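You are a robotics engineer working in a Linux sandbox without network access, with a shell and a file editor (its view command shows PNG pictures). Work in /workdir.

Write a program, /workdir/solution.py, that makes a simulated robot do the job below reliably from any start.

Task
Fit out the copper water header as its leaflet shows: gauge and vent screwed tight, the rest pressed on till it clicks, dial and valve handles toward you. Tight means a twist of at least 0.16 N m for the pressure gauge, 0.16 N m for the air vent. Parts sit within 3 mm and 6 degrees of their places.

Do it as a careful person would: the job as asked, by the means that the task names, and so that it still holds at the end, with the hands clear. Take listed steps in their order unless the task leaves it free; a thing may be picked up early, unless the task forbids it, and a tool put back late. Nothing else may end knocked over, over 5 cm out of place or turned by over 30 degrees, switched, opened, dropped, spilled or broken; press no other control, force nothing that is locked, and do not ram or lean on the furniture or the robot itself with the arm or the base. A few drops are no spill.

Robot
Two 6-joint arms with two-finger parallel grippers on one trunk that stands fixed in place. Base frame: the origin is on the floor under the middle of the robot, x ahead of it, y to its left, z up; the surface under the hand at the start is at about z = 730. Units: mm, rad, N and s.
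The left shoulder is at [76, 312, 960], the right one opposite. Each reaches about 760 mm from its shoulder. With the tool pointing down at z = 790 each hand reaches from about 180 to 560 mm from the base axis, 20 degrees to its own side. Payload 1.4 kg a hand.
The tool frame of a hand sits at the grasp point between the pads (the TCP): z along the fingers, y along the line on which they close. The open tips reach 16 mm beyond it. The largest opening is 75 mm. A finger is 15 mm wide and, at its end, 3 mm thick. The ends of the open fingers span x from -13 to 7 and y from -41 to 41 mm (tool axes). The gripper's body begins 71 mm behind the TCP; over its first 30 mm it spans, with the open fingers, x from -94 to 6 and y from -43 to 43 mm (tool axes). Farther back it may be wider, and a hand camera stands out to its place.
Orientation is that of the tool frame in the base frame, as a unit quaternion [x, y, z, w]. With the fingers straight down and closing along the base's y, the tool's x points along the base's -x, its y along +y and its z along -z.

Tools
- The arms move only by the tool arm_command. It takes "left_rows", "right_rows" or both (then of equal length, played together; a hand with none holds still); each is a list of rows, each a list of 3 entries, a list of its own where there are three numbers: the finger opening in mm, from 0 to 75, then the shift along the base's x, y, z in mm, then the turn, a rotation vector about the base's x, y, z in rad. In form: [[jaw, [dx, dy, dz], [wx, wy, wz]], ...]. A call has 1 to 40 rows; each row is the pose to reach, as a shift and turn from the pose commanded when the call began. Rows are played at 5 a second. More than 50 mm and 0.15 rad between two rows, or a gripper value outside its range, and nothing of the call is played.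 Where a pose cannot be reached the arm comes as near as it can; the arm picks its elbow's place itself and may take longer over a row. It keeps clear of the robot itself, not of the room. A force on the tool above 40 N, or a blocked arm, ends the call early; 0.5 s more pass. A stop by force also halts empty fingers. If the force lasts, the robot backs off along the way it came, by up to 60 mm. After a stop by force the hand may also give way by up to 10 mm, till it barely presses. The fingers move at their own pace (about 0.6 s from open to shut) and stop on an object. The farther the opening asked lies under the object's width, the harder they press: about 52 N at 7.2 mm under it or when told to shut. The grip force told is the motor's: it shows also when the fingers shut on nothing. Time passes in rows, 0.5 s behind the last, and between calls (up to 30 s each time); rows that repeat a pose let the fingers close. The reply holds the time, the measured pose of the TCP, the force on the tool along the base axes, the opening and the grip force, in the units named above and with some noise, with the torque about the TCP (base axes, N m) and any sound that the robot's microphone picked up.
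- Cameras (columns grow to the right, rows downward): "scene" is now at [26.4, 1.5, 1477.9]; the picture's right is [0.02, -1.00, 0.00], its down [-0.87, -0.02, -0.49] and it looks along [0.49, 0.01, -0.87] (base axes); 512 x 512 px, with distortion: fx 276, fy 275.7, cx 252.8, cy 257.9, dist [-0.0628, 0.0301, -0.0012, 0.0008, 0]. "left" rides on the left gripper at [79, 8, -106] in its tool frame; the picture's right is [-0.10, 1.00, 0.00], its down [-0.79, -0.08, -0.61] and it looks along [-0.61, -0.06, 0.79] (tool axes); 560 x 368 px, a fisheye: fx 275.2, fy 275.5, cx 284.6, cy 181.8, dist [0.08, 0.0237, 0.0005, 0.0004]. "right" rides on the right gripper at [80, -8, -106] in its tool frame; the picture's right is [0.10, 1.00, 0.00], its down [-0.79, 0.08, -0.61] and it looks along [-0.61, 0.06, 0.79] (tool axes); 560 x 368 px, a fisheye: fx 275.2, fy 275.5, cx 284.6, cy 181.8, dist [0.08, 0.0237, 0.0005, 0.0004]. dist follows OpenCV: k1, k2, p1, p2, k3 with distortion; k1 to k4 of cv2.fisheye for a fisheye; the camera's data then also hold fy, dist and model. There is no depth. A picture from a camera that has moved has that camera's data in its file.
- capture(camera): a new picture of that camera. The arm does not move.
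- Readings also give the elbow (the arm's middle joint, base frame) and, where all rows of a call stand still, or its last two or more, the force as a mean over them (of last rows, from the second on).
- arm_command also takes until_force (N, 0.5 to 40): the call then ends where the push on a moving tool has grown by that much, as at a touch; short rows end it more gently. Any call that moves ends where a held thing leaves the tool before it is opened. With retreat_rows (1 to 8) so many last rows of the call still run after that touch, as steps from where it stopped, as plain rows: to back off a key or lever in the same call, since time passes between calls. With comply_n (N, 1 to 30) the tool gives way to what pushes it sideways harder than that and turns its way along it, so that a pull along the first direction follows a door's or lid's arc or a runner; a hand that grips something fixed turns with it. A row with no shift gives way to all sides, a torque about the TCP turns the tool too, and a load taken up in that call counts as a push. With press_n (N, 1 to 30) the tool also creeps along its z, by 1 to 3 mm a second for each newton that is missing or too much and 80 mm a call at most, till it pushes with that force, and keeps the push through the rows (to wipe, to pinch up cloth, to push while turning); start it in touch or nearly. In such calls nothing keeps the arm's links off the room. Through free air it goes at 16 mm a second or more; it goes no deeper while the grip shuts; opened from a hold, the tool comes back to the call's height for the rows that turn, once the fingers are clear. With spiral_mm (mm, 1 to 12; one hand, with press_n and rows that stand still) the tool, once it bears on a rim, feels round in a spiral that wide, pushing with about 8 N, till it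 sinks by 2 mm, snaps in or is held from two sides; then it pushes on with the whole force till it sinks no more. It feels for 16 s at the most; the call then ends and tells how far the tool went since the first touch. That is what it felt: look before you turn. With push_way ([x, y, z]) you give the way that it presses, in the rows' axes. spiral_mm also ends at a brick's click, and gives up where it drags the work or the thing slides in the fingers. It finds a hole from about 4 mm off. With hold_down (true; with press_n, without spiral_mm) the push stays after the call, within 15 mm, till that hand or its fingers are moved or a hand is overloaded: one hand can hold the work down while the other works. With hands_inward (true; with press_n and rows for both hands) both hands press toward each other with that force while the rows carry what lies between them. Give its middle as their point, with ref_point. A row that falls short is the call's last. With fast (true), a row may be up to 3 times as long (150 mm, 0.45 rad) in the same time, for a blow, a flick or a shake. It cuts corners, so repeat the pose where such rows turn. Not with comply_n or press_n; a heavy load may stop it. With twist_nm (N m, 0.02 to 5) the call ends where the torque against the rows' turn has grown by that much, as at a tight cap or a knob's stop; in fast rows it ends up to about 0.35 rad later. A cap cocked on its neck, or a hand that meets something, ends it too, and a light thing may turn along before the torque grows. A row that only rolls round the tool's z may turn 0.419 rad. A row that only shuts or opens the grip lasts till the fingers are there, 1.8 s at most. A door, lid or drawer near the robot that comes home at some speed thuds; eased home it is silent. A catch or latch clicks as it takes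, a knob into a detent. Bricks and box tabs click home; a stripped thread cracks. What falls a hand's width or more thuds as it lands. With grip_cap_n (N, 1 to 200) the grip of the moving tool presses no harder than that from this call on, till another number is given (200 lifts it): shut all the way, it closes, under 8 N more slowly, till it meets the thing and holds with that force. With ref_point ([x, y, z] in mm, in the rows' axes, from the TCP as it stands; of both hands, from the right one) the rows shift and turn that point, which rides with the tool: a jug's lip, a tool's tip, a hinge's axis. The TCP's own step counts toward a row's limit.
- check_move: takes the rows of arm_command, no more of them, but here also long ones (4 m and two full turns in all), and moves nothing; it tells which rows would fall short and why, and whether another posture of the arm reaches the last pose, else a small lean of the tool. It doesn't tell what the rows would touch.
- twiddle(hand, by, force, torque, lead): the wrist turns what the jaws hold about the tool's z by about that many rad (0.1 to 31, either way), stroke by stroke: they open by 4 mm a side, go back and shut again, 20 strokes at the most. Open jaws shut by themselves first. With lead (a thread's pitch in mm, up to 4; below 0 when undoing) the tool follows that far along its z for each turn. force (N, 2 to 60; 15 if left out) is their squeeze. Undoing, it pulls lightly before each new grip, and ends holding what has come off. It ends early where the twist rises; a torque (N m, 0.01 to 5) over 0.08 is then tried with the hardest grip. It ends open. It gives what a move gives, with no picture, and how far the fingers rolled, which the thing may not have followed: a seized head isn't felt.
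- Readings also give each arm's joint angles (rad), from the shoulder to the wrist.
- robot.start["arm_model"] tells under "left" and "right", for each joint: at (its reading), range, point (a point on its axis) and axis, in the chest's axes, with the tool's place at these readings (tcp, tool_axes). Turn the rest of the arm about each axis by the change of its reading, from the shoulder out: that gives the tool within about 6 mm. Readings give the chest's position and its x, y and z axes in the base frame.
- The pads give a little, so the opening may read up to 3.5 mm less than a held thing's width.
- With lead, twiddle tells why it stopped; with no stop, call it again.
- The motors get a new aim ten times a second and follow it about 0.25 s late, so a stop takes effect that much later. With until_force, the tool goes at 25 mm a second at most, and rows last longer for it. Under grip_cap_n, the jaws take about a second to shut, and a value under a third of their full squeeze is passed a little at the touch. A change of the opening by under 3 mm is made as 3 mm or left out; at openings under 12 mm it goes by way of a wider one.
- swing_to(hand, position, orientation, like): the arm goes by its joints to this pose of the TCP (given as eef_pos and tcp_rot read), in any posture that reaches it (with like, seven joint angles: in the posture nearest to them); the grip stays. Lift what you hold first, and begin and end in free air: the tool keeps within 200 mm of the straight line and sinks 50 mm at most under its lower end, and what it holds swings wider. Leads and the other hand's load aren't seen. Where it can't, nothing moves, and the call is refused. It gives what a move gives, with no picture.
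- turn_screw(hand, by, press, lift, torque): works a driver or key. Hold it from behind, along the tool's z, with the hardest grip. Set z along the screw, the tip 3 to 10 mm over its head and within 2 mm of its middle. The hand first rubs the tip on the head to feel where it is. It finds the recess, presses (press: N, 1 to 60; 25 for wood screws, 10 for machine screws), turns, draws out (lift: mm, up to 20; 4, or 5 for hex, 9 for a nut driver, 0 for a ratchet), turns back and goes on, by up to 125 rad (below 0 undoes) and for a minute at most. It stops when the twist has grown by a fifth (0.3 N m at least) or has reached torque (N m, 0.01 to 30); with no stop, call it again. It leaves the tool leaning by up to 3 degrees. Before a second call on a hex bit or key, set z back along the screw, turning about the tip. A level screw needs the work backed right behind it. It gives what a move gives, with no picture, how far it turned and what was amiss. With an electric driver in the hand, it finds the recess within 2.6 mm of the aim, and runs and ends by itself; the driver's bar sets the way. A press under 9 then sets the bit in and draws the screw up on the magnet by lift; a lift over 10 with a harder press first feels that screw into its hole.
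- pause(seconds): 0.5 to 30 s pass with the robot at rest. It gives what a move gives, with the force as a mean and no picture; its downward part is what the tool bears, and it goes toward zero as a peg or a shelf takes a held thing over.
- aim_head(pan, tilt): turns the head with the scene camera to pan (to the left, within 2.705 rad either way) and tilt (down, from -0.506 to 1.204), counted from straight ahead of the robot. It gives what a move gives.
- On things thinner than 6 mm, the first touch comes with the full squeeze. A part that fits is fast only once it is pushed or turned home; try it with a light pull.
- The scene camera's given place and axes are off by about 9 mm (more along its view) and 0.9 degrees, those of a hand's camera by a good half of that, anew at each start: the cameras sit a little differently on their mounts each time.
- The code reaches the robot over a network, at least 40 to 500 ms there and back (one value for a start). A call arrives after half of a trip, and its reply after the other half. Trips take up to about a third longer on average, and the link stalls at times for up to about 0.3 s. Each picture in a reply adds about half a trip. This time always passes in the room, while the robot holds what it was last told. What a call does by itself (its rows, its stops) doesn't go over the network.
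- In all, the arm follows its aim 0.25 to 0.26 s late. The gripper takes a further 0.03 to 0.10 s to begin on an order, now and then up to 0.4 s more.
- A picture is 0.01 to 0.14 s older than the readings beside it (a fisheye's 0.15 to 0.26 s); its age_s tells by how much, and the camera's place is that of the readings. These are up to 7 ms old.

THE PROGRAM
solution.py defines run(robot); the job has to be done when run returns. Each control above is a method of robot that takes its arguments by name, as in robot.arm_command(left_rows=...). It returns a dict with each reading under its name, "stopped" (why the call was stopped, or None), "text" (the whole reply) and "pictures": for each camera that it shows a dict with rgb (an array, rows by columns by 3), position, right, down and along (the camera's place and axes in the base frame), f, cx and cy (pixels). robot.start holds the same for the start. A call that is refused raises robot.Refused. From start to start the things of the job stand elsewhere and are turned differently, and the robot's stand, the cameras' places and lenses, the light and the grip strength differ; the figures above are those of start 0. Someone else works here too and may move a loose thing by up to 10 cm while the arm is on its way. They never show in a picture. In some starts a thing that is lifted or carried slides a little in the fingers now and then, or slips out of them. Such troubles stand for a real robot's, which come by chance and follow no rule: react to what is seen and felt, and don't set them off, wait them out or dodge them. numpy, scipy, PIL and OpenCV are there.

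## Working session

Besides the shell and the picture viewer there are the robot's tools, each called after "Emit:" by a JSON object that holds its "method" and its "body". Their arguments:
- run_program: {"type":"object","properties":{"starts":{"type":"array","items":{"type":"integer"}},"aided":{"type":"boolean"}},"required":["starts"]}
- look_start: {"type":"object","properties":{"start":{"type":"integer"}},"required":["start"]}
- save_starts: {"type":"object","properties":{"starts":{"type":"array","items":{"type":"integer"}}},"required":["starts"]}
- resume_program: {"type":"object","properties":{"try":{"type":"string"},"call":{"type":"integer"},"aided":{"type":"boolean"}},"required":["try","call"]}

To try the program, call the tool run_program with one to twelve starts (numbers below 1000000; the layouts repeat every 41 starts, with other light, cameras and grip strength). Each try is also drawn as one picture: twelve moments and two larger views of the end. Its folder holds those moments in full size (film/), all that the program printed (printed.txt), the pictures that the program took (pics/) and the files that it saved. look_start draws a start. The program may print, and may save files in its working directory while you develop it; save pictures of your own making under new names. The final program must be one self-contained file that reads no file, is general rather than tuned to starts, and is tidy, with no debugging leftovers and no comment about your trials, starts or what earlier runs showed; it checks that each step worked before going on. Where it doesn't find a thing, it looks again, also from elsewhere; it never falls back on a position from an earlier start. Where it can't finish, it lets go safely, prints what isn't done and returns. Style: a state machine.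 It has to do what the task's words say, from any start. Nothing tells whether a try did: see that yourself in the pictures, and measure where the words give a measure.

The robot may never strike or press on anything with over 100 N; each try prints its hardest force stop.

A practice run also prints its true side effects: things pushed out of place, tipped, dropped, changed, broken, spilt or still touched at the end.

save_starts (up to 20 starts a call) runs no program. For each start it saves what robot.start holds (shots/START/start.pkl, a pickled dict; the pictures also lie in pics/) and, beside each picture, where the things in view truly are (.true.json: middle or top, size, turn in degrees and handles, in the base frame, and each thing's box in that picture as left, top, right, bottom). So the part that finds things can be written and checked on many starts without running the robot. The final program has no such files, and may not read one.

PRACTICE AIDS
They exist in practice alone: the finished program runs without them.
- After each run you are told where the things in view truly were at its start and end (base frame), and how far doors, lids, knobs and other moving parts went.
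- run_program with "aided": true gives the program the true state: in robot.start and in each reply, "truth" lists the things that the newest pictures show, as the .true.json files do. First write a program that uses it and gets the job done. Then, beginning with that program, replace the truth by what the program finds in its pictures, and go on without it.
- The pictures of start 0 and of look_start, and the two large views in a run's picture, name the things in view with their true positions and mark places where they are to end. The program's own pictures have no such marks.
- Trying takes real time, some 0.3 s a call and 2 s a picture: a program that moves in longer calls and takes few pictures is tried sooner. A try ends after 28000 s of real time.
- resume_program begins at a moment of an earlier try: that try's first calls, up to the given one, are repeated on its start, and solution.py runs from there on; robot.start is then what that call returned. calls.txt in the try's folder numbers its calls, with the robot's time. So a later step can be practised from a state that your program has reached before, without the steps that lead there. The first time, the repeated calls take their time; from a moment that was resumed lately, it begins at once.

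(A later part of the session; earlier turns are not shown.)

```bash
cd /workdir && cat src/d_camera.py src/f_fitting.py src/g_kinematics.py src/h_grasps.py
```

```text
# --------------------------------------------------------------------------
# Cameras
# --------------------------------------------------------------------------

class Lens:
    """Maps between pixels and directions in the camera's frame (x right, y down, z ahead)."""

    def __init__(self, picture):
        self.focal = np.array([picture["f"], picture["fy"]], float)
        self.middle = np.array([picture["cx"], picture["cy"]], float)
        self.dist, self.fisheye = np.asarray(picture["dist"], float), picture["model"] == "fisheye"
        self.size = np.array(picture["rgb"].shape[1::-1])

    def _bend(self, x, y):
        k, r2 = self.dist, x * x + y * y
        if self.fisheye:
            gain = 1 + r2 * (k[0] + r2 * (k[1] + r2 * (k[2] + r2 * k[3])))
            return np.stack([x * gain, y * gain], -1)
        gain = 1 + r2 * (k[0] + r2 * (k[1] + r2 * k[4]))
        return np.stack([x * gain + 2 * k[2] * x * y + k[3] * (r2 + 2 * x * x),
                         y * gain + 2 * k[3] * x * y + k[2] * (r2 + 2 * y * y)], -1)

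    def pixels(self, points):
        x, y, z = points[..., 0], points[..., 1], points[..., 2]
        if self.fisheye:
            r = np.hypot(x, y) + 1e-9
            scale = np.arctan2(r, z) / r
        else:
            scale = 1 / np.maximum(z, 0.3 * np.hypot(x, y) + 1e-6)
        return self._bend(x * scale, y * scale) * self.focal + self.middle

    def rays(self, pixels):
        goal = (np.asarray(pixels, float) - self.middle) / self.focal
        p = goal.copy()
        for _ in range(8):
            p += 0.85 * (goal - self._bend(p[..., 0], p[..., 1]))
        if self.fisheye:
            a = np.linalg.norm(p, axis=-1, keepdims=True) + 1e-9
            return np.concatenate([p * np.sin(a) / a, np.cos(a)], -1)
        return unit(np.concatenate([p, np.ones_like(p[..., :1])], -1))

    def inside(self, pixels, margin=0):
        return ((pixels >= margin) & (pixels <= self.size - 1 - margin)).all(-1)


def stated_pose(picture):
    axes = np.array([picture["right"], picture["down"], picture["along"]], float).T
    return pose(picture["position"], Rotation.from_matrix(axes).as_matrix())
# --------------------------------------------------------------------------
# Fitting shapes to pictures
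# --------------------------------------------------------------------------

def lookup(maps, pixels, channels):
    """Bilinear values of maps (rows, columns, channels) at pixels."""
    h, w = maps.shape[:2]
    u, v = np.clip(pixels[..., 0], 0, w - 1.001), np.clip(pixels[..., 1], 0, h - 1.001)
    i, j = v.astype(int), u.astype(int)
    a, b = v - i, u - j
    return ((1 - a) * ((1 - b) * maps[i, j, channels] + b * maps[i, j + 1, channels])
            + a * ((1 - b) * maps[i + 1, j, channels] + b * maps[i + 1, j + 1, channels]))


class View:
    """A picture: each pixel's share of each material, and the pose of the camera that took it."""

    def __init__(self, picture, shares, camera):
        self.lens, self.shares, self.camera = Lens(picture), shares, camera
        self._blurred = {}

    @property
    def eye(self):
        return self.camera[:3, 3]

    def pixels(self, points):
        return self.lens.pixels((points - self.eye) @ self.camera[:3, :3])

    def rays(self, pixels):
        return self.lens.rays(pixels) @ self.camera[:3, :3].T

    def on_level(self, pixels, z):
        rays = self.rays(pixels)
        return self.eye + rays * ((z - self.eye[2]) / np.minimum(rays[..., 2:], -1e-3))

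    def votes(self, blur):
        """For each material, how much each pixel speaks for (+) or against (-) it; the robot hides."""
        if blur not in self._blurred:
            votes = self.shares - 0.4 * (1 - self.shares[..., ROBOT:ROBOT + 1])
            votes = cv2.GaussianBlur(votes, (0, 0), blur) if blur else votes
            self._blurred[blur] = np.pad(votes, ((1, 1), (1, 1), (0, 0)))
        return self._blurred[blur]

    def match(self, shape, poses, step, blur=0, hidden=None):
        """For many poses of a shape, the sum of the votes over the pixels that it would cover."""
        points, normals, materials = shape.surface(step)
        T = (inv(self.camera) @ poses).astype(np.float32)
        p, n = apply(T, points).astype(np.float32), normals.astype(np.float32) @ np.swapaxes(T[:, :3, :3], 1, 2)
        d2 = (p * p).sum(-1)
        area = np.maximum(-(p * n).sum(-1), 0) * d2 ** -1.5 * (step * self.lens.focal[0]) ** 2
        at = np.clip(np.rint(self.lens.pixels(p)).astype(int) + 1, 0, self.lens.size + 1)
        votes = self.votes(blur)[at[..., 1], at[..., 0], materials]
        if hidden is not None:
            votes = np.where(d2 > hidden[at[..., 1], at[..., 0]] ** 2, np.minimum(votes, 0) * 0.1, votes)
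        return (area * votes).sum(1)

    def render(self, scene, stride=1, window=None):
        """Pixels, and the depth, material and index of what the scene shows there."""
        low, high = window if window is not None else ((0, 0), self.lens.size)
        pixels = np.stack(np.meshgrid(np.arange(low[0], high[0], stride), np.arange(low[1], high[1], stride)), -1)
        seen = cast(scene, self.eye, self.rays(pixels.reshape(-1, 2)))
        return (pixels, *(a.reshape(pixels.shape[:2]) for a in seen))

    def depths(self, scene):
        """How far behind the scene's surface a point has to lie to be hidden, for match."""
        depth = np.minimum(self.render(scene, 2)[1], 1e5).astype(np.float32) + 8
        depth = np.repeat(np.repeat(depth, 2, 0), 2, 1)[:self.lens.size[1], :self.lens.size[0]]
        return np.pad(depth, 1, constant_values=1e5)

    def agreement(self, scene, index):
        """The share of a thing's visible pixels that show its material, and their number."""
        shape, T = scene[index]
        px = self.pixels(apply(T, shape.surface(6)[0]))
        low, high = np.maximum(px.min(0) - 4, 0).astype(int), np.minimum(px.max(0) + 5, self.lens.size).astype(int)
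        if (high <= low).any():
            return 0.0, 0.0
        stride = 1 + int((high - low).max() / 130)
        pixels, _, material, hit = self.render(scene, stride, (low, high))
        shares = self.shares[pixels[hit == index][:, 1], pixels[hit == index][:, 0]]
        count = (1 - shares[:, ROBOT]).sum()
        return shares[np.arange(len(shares)), material[hit == index]].sum() / (count + 1e-6), count * stride ** 2

    def contour(self, scene, moving):
        """Where the moving things' materials should change: points, pixels, normals and the materials across."""
        points, tangents = [], []
        for shape, T in (scene[i] for i in moving):
            eye = apply(inv(T), self.eye)
            pixel = np.linalg.norm(shape.centres - eye, axis=1).mean() / self.lens.focal[0]
            p, t = shape.outline(eye, (2 + shape.radius / 150) * pixel)
            points.append(apply(T, p))
            tangents.append(t @ T[:3, :3].T)
        points, tangents = np.vstack(points), np.vstack(tangents)
        keep = self.lens.inside(self.pixels(points), 4)
        points, tangents = points[keep], tangents[keep]
        far = np.linalg.norm(points - self.eye, axis=1)
        keep = cast(scene, self.eye, unit(points - self.eye))[0] > far - 1.5
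        points, tangents = points[keep], tangents[keep]
        pixels = self.pixels(points)
        normals = unit(self.pixels(points + 0.2 * tangents) - pixels)[:, ::-1] * [1, -1]
        across = pixels[:, None] + normals[:, None] * self.ACROSS[:, None]
        labels = cast(scene, self.eye, self.rays(across.reshape(-1, 2)))[1].reshape(len(points), len(self.ACROSS))
        keep = labels[:, 2] != labels[:, 3]
        return points[keep], pixels[keep], normals[keep], labels[keep]

    ACROSS = np.array([-2.5, -1.5, -0.4, 0.4, 1.5, 2.5])

    def edges(self, scene, moving, reach):
        """Contour points with how far along their normals the picture has that edge, and how surely."""
        points, pixels, normals, labels = self.contour(scene, moving)
        steps = np.arange(-reach - 2.5, reach + 3)
        line = pixels[:, None] + normals[:, None] * steps[:, None]
        free = 1 - lookup(self.shares, line, ROBOT)
        own = np.where(labels[:, 2] >= 0, labels[:, 2], labels[:, 3])

        def share(label):
            value = lookup(self.shares, line, np.where(label >= 0, label, own)[:, None])
            return np.where(label[:, None] >= 0, value, np.clip(free - value, 0, 1))

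        profile = [share(labels[:, k]) for k in range(6)]
        shifts = np.arange(-reach, reach + 1)
        both = [sum(profile[k][:, k:k + len(shifts)] for k in half) / 3 for half in ((0, 1, 2), (3, 4, 5))]
        score = both[0] * both[1] * self.lens.inside(line[:, 2:2 + len(shifts)], 2)
        best = np.argmax(score * np.exp(-0.5 * (shifts / (1.2 * reach)) ** 2), 1)
        rows = np.arange(len(points))
        near = rows[:, None], best[:, None] + np.arange(1, 5)
        before, after = profile[2][near], profile[3][near]
        thick = (labels[:, 1] == labels[:, 2]) & (labels[:, 3] == labels[:, 4])
        ramp = before / (before + after + 1e-6)
        offset = shifts[best] + np.where(thick, ramp.sum(1) - 2, ramp[:, 1:3].sum(1) - 1)
        sure = np.clip(2 * score[rows, best] - 0.5, 0, 1) * np.where(thick, 1, 0.4)
        return points, normals, offset, sure


def refine(views, scene, moving, centre, prior, reaches=(6, 4, 3, 2, 2), anchor=None):
    """The motion that lays the moving things' contours on the pictures' edges, and its information.

    Motions are [shift, turn about centre]; prior is their information about anchor (or no motion)."""
    scene, total = list(scene), np.eye(4)
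    information, anchor = prior, np.eye(4) if anchor is None else anchor
    for reach in reaches:
        J, r, w = [], [], []
        for view in views:
            points, normals, offset, sure = view.edges(scene, moving, reach)
            slope = np.stack([((view.pixels(points + 0.1 * e) - view.pixels(points)) * normals).sum(1) / 0.1
                              for e in np.eye(3)], 1)
            J.append(np.hstack([slope, np.cross(points - centre, slope)]))
            r.append(offset)
            w.append(sure)
        J, r, w = np.vstack(J), np.concatenate(r), np.concatenate(w)
        off = total @ inv(anchor)
        off = np.concatenate([apply(off, centre) - centre, rotvec_of(off)])
        step = np.zeros(6)
        for scale in (reach, reach / 2, max(reach / 4, 0.7), max(reach / 6, 0.5)):
            weight = w / (1 + ((r - J @ step) / scale) ** 2) ** 2
            information = (J.T * weight) @ J + prior
            step = np.linalg.solve(information, (J.T * weight) @ r - prior @ off)
        motion = nudge(step[:3], step[3:], centre)
        total = motion @ total
        for i in moving:
            scene[i] = (scene[i][0], motion @ scene[i][1])
    return total, information


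def stiffness(shift, turn_):
    """The information of a prior with these standard deviations."""
    return np.diag(1 / np.concatenate([np.broadcast_to(shift, 3), np.broadcast_to(turn_, 3)]) ** 2)


def climb(score, spread, count=160, rounds=5, start=None, seed=0):
    """Cross-entropy search: the parameters with the highest score(parameters, round), and that score."""
    rng, spread = np.random.default_rng(seed), np.asarray(spread, float)
    best = mean = np.zeros(len(spread)) if start is None else np.asarray(start, float)
    shape = np.diag(spread)
    for k in range(rounds):
        tries = np.vstack([best, mean, mean + rng.normal(size=(count, len(spread))) @ shape.T])
        values = score(tries, k)
        elite = tries[np.argsort(-values)[:max(8, count // 10)]]
        best, mean = elite[0], elite.mean(0)
        shape = np.linalg.cholesky(0.8 * np.cov(elite.T) + 0.2 * shape @ shape.T + 1e-12 * np.eye(len(spread)))
    return best, values.max()
# --------------------------------------------------------------------------
# The arms: kinematics, their bulk, and paths that keep it clear of the room.
# --------------------------------------------------------------------------

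SIGN = {"left": 1, "right": -1}
JOINT_LOW = np.array([-2.583, -1.536, 0.035, -1.536, 0.035, -2.059])
JOINT_HIGH = np.array([3.019, 2.059, 3.054, 1.536, 3.107, 2.059])
UPPER_ARM, FOREARM, FOREARM_KINK = 264.0, np.hypot(245, 60), np.arctan2(60, 245)
WRIST_LINK, HAND_LENGTH, HAND_OFFSET = 74.0, 166.3, 44.0
OPEN = 75.0


def shoulder(side):
    return np.array([60.0, 300.0 * SIGN[side], 960.0])


def links(side, q, stand=np.eye(4)):
    """Frames of the six links and of the tool; q may hold many postures."""
    s, q = SIGN[side], np.asarray(q, float)
    base = stand @ pose(shoulder(side)) @ spin(EZ, -s * q[..., 0])
    upper = base @ pose([20, 0, 0]) @ spin(EY, q[..., 1])
    fore = upper @ pose([0, 0, UPPER_ARM]) @ spin(EY, q[..., 2] - np.pi / 2)
    wrist = fore @ pose([245, 0, 60]) @ spin(EY, q[..., 3])
    swivel = wrist @ pose([WRIST_LINK, 0, 0]) @ spin(EZ, s * (q[..., 4] - np.pi / 2))
    roll = swivel @ spin(EX, -s * q[..., 5])
    tool = roll @ pose([HAND_LENGTH, 0, -HAND_OFFSET], np.array([-EZ, EY, EX]).T)
    return base, upper, fore, wrist, swivel, roll, tool


def forward(side, q):
    return links(side, q)[-1]


def inverse(side, T, offsets=0):
    """Postures for tool poses, and the room (rad) that each leaves to the nearest limit."""
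    s = SIGN[side]
    x, y, z = T[..., :3, 0], T[..., :3, 1], T[..., :3, 2]
    w = T[..., :3, 3] - HAND_LENGTH * z - HAND_OFFSET * x - shoulder(side)
    azimuth = heading(w)
    cos, sin = np.cos(azimuth), np.sin(azimuth)
    pitch = np.arctan2(-z[..., 2], z[..., 0] * cos + z[..., 1] * sin)
    pitch = np.where(pitch < -2, pitch + 2 * np.pi, pitch)
    swivel = np.arcsin(np.clip(z[..., 1] * cos - z[..., 0] * sin, -1, 1))
    out = np.hypot(w[..., 0], w[..., 1]) - 20 - WRIST_LINK * np.cos(pitch)
    up = w[..., 2] + WRIST_LINK * np.sin(pitch)
    span = np.hypot(out, up)
    bend = np.arccos(np.clip((span ** 2 - UPPER_ARM ** 2 - FOREARM ** 2) / (2 * UPPER_ARM * FOREARM), -1, 1))
    lean = np.arctan2(out, up) - np.arctan2(FOREARM * np.sin(bend), UPPER_ARM + FOREARM * np.cos(bend))
    top = np.stack([np.sin(pitch) * cos, np.sin(pitch) * sin, np.cos(pitch)], -1)
    roll = np.arctan2((top * y).sum(-1), -(top * x).sum(-1))
    elbow = bend + FOREARM_KINK
    q = np.stack([-s * azimuth, lean, elbow, pitch - lean - elbow + np.pi / 2, np.pi / 2 + s * swivel, -s * roll], -1)
    q = q - offsets
    room = np.minimum(q - JOINT_LOW, JOINT_HIGH - q).min(-1)
    room = np.minimum(room, (UPPER_ARM + FOREARM - span) / 150)
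    return q, np.minimum(room, 1.25 - np.abs(swivel))


def tool_axes(azimuth, tilt, roll=0.0):
    """The fingers lean by tilt from straight down toward azimuth; with no roll the camera is underneath."""
    down = pose(R=np.diag([-1.0, 1, -1]))
    return spin(EZ, azimuth) @ spin(EY, -np.asarray(tilt)) @ down @ spin(EZ, roll)


class Arm:
    """An arm's true geometry, learnt from its camera: a Kalman filter over what the readings leave out.
< truncated lines 295-342 >
...pread = self.spread - gain @ (doubt - np.linalg.inv(information)) @ gain.T


# A finger, level by level along the tool's z: its thickness, and how far back it reaches along x.
FINGER_Z = np.array([-59.2, -47.2, -39.2, -31.2, -21.2, -12.2, 2.8, 8.8, 12.8, 14.8])
FINGER_THICK = np.array([24.2, 22.7, 19.1, 15.8, 11.5, 7.7, 4.8, 3.7, 3.0, 2.4])
FINGER_BACK = np.array([-62.0, -51.6, -43.5, -35.8, -30.5, -24.6, -14.9, -9.5, -5.9, -3.9])
FINGER_FRONT, FINGER_TIP = 7.3, 15.5


@lru_cache(8)
def finger_shape(opening):
    """Both fingers, in the tool's frame."""
    levels = [[[FINGER_FRONT, 0, z], [FINGER_FRONT, thick, z], [back, 0, z], [back, thick / 2, z]]
              for z, thick, back in zip(FINGER_Z, FINGER_THICK, FINGER_BACK)]
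    return Shape([Block((np.array(a + b) + [0, opening / 2, 0]) * [1, s, 1], ROBOT)
                  for a, b in zip(levels, levels[1:]) for s in (1, -1)])


@lru_cache(32)
def hand_balls(opening):
    """Balls (x, y, z in the tool's frame, and radius) that cover the hand."""
    balls = []
    for z, r in ((14, 1.4), (9, 1.9), (3, 2.4), (-5, 3), (-14, 4), (-25, 4), (-37, 5), (-52, 7)):
        back, thick = (np.interp(z, FINGER_Z, a) for a in (FINGER_BACK, FINGER_THICK))
        for share in np.linspace(0, 1, 2 + int((-back) / 18)):
            x, outer = back + r + share * (FINGER_FRONT - back - 2 * r), max(thick * (1 + share) / 2 - r, r)
            balls += [[x, s * (opening / 2 + outer), z, r] for s in (1, -1)]
    balls += [[x, s * (opening / 2 + 12), -64, 13] for x in (-84, -64, -44, -24, -5) for s in (1, -1)]
    balls += [[x, y, -80, 20] for x in (-78, -56, -34, -12) for y in (-26, 0, 26)]
    balls += [[-44, 0, z, 34] for z in (-110, -140, -175)]
    balls += [[x, 0, -124, 12] for x in (0, 20, 40, 60)] + [[85, y, -116, 20] for y in (-8, 8)]
    return np.array(balls, float)


LINK_BALLS = {1: np.array([[0, 0, z, 52] for z in (130, 200, 264)], float),
              2: np.array([[x, 0, 55, 48] for x in (0, 60, 120, 180, 245)], float),
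              3: np.array([[35, 0, 0, 42], [66, 0, 50, 46], [66, 0, 72, 46]], float)}


class Room:
    """What an arm has to keep clear of: the bench, the robot's trunk and some (shape, pose) pairs."""

    REACH = 30.0

    def __init__(self, things):
        self.solids = []
        for shape, T in things:
            for solid in shape.solids:
                points = apply(T, solid.corners if isinstance(solid, Block) else solid.outline(EX * 1e4, 6)[0])
                self.solids.append((solid, inv(T).astype(np.float32), points.min(0), points.max(0)))

    def gaps(self, centres, radii):
        """The free space between balls and the things, up to REACH."""
        points = centres.reshape(-1, 3).astype(np.float32)
        r = np.broadcast_to(radii, centres.shape[:-1]).ravel().astype(np.float32)
        gap = np.full(len(r), self.REACH, np.float32)
        x, y, z = np.ascontiguousarray(points.T)
        bottom, wide = z - r - self.REACH, r + self.REACH
        for solid, back, low, high in self.solids:
            near = np.flatnonzero(bottom < high[2])
            for c, lo, hi in ((y, low[1], high[1]), (x, low[0], high[0])):
                near = near[np.abs(c[near] - np.float32((lo + hi) / 2)) < np.float32((hi - lo) / 2) + wide[near]]
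            if len(near):
                gap[near] = np.minimum(gap[near], solid.distance(apply(back, points[near])) - r[near])
        return gap.reshape(centres.shape[:-1])

    def clearance(self, arm, q, opening, load=np.empty((0, 4))):
        """The least gap between the room and the arm in postures q; load: balls that the hand carries.

        Bulky parts are known less well and count as nearer; the fingertips may come close to the bench."""
        frames = arm.frames(q)
        balls = [(frames[-1], np.vstack([hand_balls(round(opening)), load]))]
        balls += [(frames[i], b) for i, b in LINK_BALLS.items()]
        centres = np.concatenate([apply(T, b[:, :3]) for T, b in balls], -2)
        radii = np.concatenate([b[:, 3] for _, b in balls])
        trunk = np.hypot(centres[..., 0] + 20, centres[..., 1]) - 90 - radii
        bench = centres[..., 2] - BENCH_Z - radii + np.where(radii < 2.5, 4, 0)
        return (np.minimum(self.gaps(centres, radii), np.minimum(trunk, bench)) - np.where(radii > 10, 3, 0)).min(-1)


def between(side, q0, q1, spacing):
    """Postures from q0 (left out) to q1 such that the hand goes about spacing mm from one to the next."""
    T = forward(side, np.linspace(q0, q1, 9))
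    way = np.linalg.norm(np.diff(T[:, :3, 3], axis=0), axis=1).max()
    swing = np.linalg.norm(rotvec_of(inv(T[:-1]) @ T[1:]), axis=1).max()
    return np.linspace(q0, q1, 2 + int(8 * max(way, 310 * swing) / spacing))[1:]


def plan_path(arm, room, q0, q1, opening, load=np.empty((0, 4)), margin=18.0):
    """Postures to pass from q0 to q1, or None.  Near its ends the path may be as tight as they are."""
    ends = np.array([q0, q1])
    tight, places = room.clearance(arm, ends, opening, load), arm.tool(ends)

    def free(a, b):
        qs = between(arm.side, a, b, 18)
        T = arm.tool(qs)[:, None]
        away = np.linalg.norm(T[..., :3, 3] - places[:, :3, 3], axis=-1)
        away = away + 60 * np.linalg.norm(rotvec_of(inv(places) @ T), axis=-1)
        need = np.minimum((tight - 2 + 0.15 * away).min(1), margin)
        return (room.clearance(arm, qs, opening, load) >= need).all()

    if free(q0, q1):
        return [q1]
    rng = np.random.default_rng(1)
    lifted = [arm.solve(raised(places, up) @ pose([0, 0, -back]))
              for up, back in ((50, 0), (0, 60), (60, 50), (120, 0), (100, 100), (0, 140), (180, 60))]
    near = np.vstack([q[ok > 0.02] for q, ok in lifted])
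    share = rng.random((500, 1))
    wide = q0 * share + q1 * (1 - share) + rng.normal(size=(500, 6)) * [0.25, 0.35, 0.35, 0.35, 0.25, 0.3]
    wide[:, 1] -= 0.25
    back, ok = arm.solve(arm.tool(wide))
    vias = np.vstack([near, wide[(ok > 0.04) & (np.abs(back - wide).max(1) < 0.01)]])
    vias = vias[room.clearance(arm, vias, opening, load) > margin]
    weight = np.array([2.0, 2.0, 1.6, 1.0, 0.8, 0.6])

    def length(a, b):
        return np.linalg.norm((a - b) * weight, axis=-1)

    starts, goals = [], []
    for via in vias[np.argsort(length(vias, q0) + length(vias, q1))][:90]:
        leaves, arrives = free(q0, via), free(via, q1)
        if leaves and arrives:
            return [via, q1]
        pairs = [(via, b) for b in goals[:4]] if leaves else [(a, via) for a in starts[:4]] if arrives else []
        for a, b in pairs:
            if free(a, b):
                return [a, b, q1]
        starts += [via] * bool(leaves)
        goals += [via] * bool(arrives)
    return None
# --------------------------------------------------------------------------
# Grasps, and the hand-overs by way of the bench that bring a part to its place.
# --------------------------------------------------------------------------

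def circle(count):
    return np.arange(count) * 2 * np.pi / count


def lying(height, roll=0.0):
    """A part on its side, with its axis along x at this height."""
    return pose([0, 0, height]) @ spin(EY, np.pi / 2) @ spin(EZ, roll)


class Kind:
    """A kind of part: its shape, how it rests, and the tool's poses in its frame that hold it.

    A hold is (frame, azimuths, width, pad): the pad's point (x, z) goes to the frame's origin, and the
    fingers close across the frame's z.  Plain holds serve for all; makeshifts only fetch a part."""

    def __init__(self, name, shape, length, rests, holds, makeshifts, round_=False):
        self.name, self.shape, self.length = name, shape, length
        self.twins = spin(EZ, circle(32 if round_ else 1))
        self.middle = np.array([0, 0, length / 2])
        self.rests = np.array([pose(-apply(T, self.middle) * [1, 1, 0]) @ T for T in rests])
        points, found = shape.surface(1.5)[0].astype(np.float32), []
        for plain, group in ((True, holds), (False, makeshifts)):
            for frame, azimuths, width, (x, z) in group:
                for G in frame @ tool_axes(*grid(azimuths, circle(48 if plain else 96))) @ pose([-x, 0, -z]):
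                    contact = self._contact(apply(inv(G).astype(np.float32), points), width)
                    if contact > (10 if plain else 6):
                        found.append((G, width, plain, 4 / contact + (0 if plain else 1 + max(z - 9, 0) / 2)))
        self.grasps, self.widths, self.plain, self.flaws = map(np.array, zip(*found))
        self.leans = angle_between(self.grasps[:, :3, 2], -EZ)

    @staticmethod
    def _contact(points, width):
        """The length along which the pads bear on the part, or 0 if anything else is in their way."""
        x, y, z = points[:, 0], np.abs(points[:, 1]), points[:, 2]
        inset = np.minimum(np.minimum(FINGER_TIP - z, FINGER_FRONT - x), x - np.interp(z, FINGER_Z, FINGER_BACK))
        bearing = points[(inset > 0) & (y > width / 2 - 1.5) & (z > -12)]
        if len(bearing) < 6 or z.min() < -54 or (y[inset > -2] > width / 2 + 0.5).any():
            return 0.0
        return np.hypot(np.ptp(bearing[:, 0]), np.ptp(bearing[:, 2]))

    def load(self, grasp):
        """Balls in the tool's frame that cover the part."""
        points = apply(inv(grasp), self.shape.surface(8)[0])
        return np.column_stack([points, np.full(len(points), 0.5)])


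@lru_cache(None)
def kind_of(name):
    def at(height, axis=EZ):
        return pose([0, 0, height], frame_along(axis, EZ if axis is EX else EX))

    deep, tip, shallow, edge = (-2.0, -2.0), (1.7, 8.5), (1.7, 10.5), (1.7, 12.0)
    upright, one = np.eye(4), [0.0]
    if name == "valve":
        ends = pose([0, 0, 32]) @ spin(EX, np.pi / 2)
        return Kind(name, valve_shape(RED), 64, [upright, lying(13, 67.5 * DEG), lying(13, -67.5 * DEG)],
                    [(at(5), circle(16), 26, tip), (at(58.5), circle(16), 26, tip), (at(55), circle(16), 26, deep)],
                    [(at(z), circle(32), 26, pad) for z in (4, 60) for pad in (shallow, edge)]
                    + [(ends, one, 64, pad) for pad in (tip, (1.7, 14.0), (1.7, 18.0))])
    if name == "cap":
        return Kind(name, cap_shape(), 30, [upright, lying(13)], [(at(z), one, 26, tip) for z in (15, 19)],
                    [(at(z), one, 26, pad) for z in (15, 24) for pad in (tip, edge)], True)
    if name == "pipe":
        return Kind(name, pipe_shape(RED), 90, [lying(7.7)],
                    [(at(z), one, 15.5, pad) for z in (60, 76) for pad in (shallow, deep)],
                    [(at(z), one, 15.5, edge) for z in (15, 45, 75)], True)
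    if name == "vent":
        return Kind(name, vent_shape(), 72, [lying(16)], [(at(46), one, 31.8, pad) for pad in ((1.7, 6.0), deep)],
                    [(at(z), one, 31.8, pad) for z in (33, 54) for pad in (tip, shallow)]
                    + [(at(z), one, 20.5, pad) for z in (10, 14) for pad in (tip, shallow)], True)
    case, faces = pose([0, 0, 51], frame_along(EX, EZ)), [np.pi / 2, -np.pi / 2]
    return Kind(name, gauge_shape(), 75, [lying(11), lying(11, np.pi)],
                [(at(51), [0, np.pi], 47.8, pad) for pad in (shallow, (0.0, 5.0))] + [(at(57), faces, 22, (0.0, 2.0))],
                [(case, circle(32), 47.8, pad) for pad in (shallow, (1.7, 15.0), (1.7, 19.0))]
                + [(at(51), faces, 22, (1.7, z)) for z in (10, 25)]
                + [(at(z), circle(16), 20.5, pad) for z in (11, 16) for pad in (tip, shallow)])


def jaw_for(width, snug=False):
    """The opening with which the fingers pass over a part."""
    return min(width + (7 if snug else 13), OPEN)


def tool_costs(arm, room, T, width, lift, snug):
    """What it costs to stand at the tool poses T and to rise from them by lift; inf where it can't be done."""
    costs = np.full(len(T), np.inf)
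    lowest = apply(T, [[85, 0, -116], [-78, 0, -80]])[..., 2].min(-1)
    k = np.flatnonzero((T[:, 2, 2] < 0.2) & (np.abs(T[:, 2, 1]) < 0.6) & (lowest > BENCH_Z + 23))
    (q, ok), (high, ok_high) = arm.solve(T[k]), arm.solve(raised(T[k], lift))
    ok = np.minimum(ok, ok_high)
    good = (ok > 0.025) & (np.abs(q - high).max(-1) < 1)
    k, q, ok = k[good], q[good], ok[good]
    for some in np.array_split(np.arange(len(k)), len(k) // 1500 + 1) if len(k) else ():
        gap = room.clearance(arm, q[some], jaw_for(width, snug))
        costs[k[some]] = np.where(gap > 0.5, 4 / (np.abs(gap) + 0.5) + 0.05 / ok[some], np.inf)
    return costs + 4 * np.abs(T[:, 2, 1]) + 2 * snug


def hold_costs(arm, room, kind, poses, grasps, lift=30, twins=None, snug=False):
    """For the part at each pose and each of the given grasps: the cost, and the tool's pose."""
    twins = kind.twins if twins is None else twins
    T = (poses[:, None] @ twins)[:, :, None] @ kind.grasps[grasps]
    costs = np.full(T.shape[:3], np.inf)
    for width in set(kind.widths[grasps]):
        k = kind.widths[grasps] == width
        found = tool_costs(arm, room, T[:, :, k].reshape(-1, 4, 4), width, lift, snug)
        costs[:, :, k] = found.reshape(costs[:, :, k].shape)
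    best = costs.argmin(1)
    return costs.min(1) + kind.flaws[grasps], np.take_along_axis(T, best[:, None, :, None, None], 1)[:, 0]


def plan_move(arms, room, kind, picks, finals, rests):
    """The first of the carries that lead from one of the picks to one of the finals, or None.

    picks and finals hold each arm's cost of each grasp, rests the poses at which the part may be put down.
    The answer is the cost, the arm, the grasp, and the rest to go to (None for the part's place)."""
    table = {side: np.full((len(rests), len(kind.grasps)), np.nan) for side in arms}

    def costs(side, rows, columns):
        rows, columns = np.flatnonzero(rows), np.flatnonzero(columns)
        unknown = np.isnan(table[side][np.ix_(rows, columns)])
        rows, columns = rows[unknown.any(1)], columns[unknown.any(0)]
        for some in np.array_split(rows, len(rows) // 24 + 1) if len(rows) else ():
            table[side][np.ix_(some, columns)] = hold_costs(arms[side], room, kind, rests[some], columns)[0]
        return np.nan_to_num(table[side], nan=np.inf, posinf=np.inf)

    plans = [((picks[s] + finals[s]).min(), s, (picks[s] + finals[s]).argmin(), None) for s in arms]
    everywhere, ahead = np.ones(len(rests), bool), finals
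    for depth in (1, 2):
        if not len(rests) or min(p[0] for p in plans) < 2 + 3 * depth:
            break
        if depth == 2:
            ahead = {s: (costs(s, np.isfinite(left), kind.plain) + left[:, None]).min(0) for s in arms}
        left = 1.5 + np.min([(costs(s, everywhere, np.isfinite(ahead[s])) + ahead[s]).min(1) for s in arms], 0)
        for s in arms:
            total = costs(s, np.isfinite(left), np.isfinite(picks[s])) + picks[s] + left[:, None]
            rest, grasp = np.unravel_index(total.argmin(), total.shape)
            plans.append((total.min(), s, grasp, rests[rest]))
    best = min(plans, key=lambda p: p[0])
    return best if np.isfinite(best[0]) else None
```

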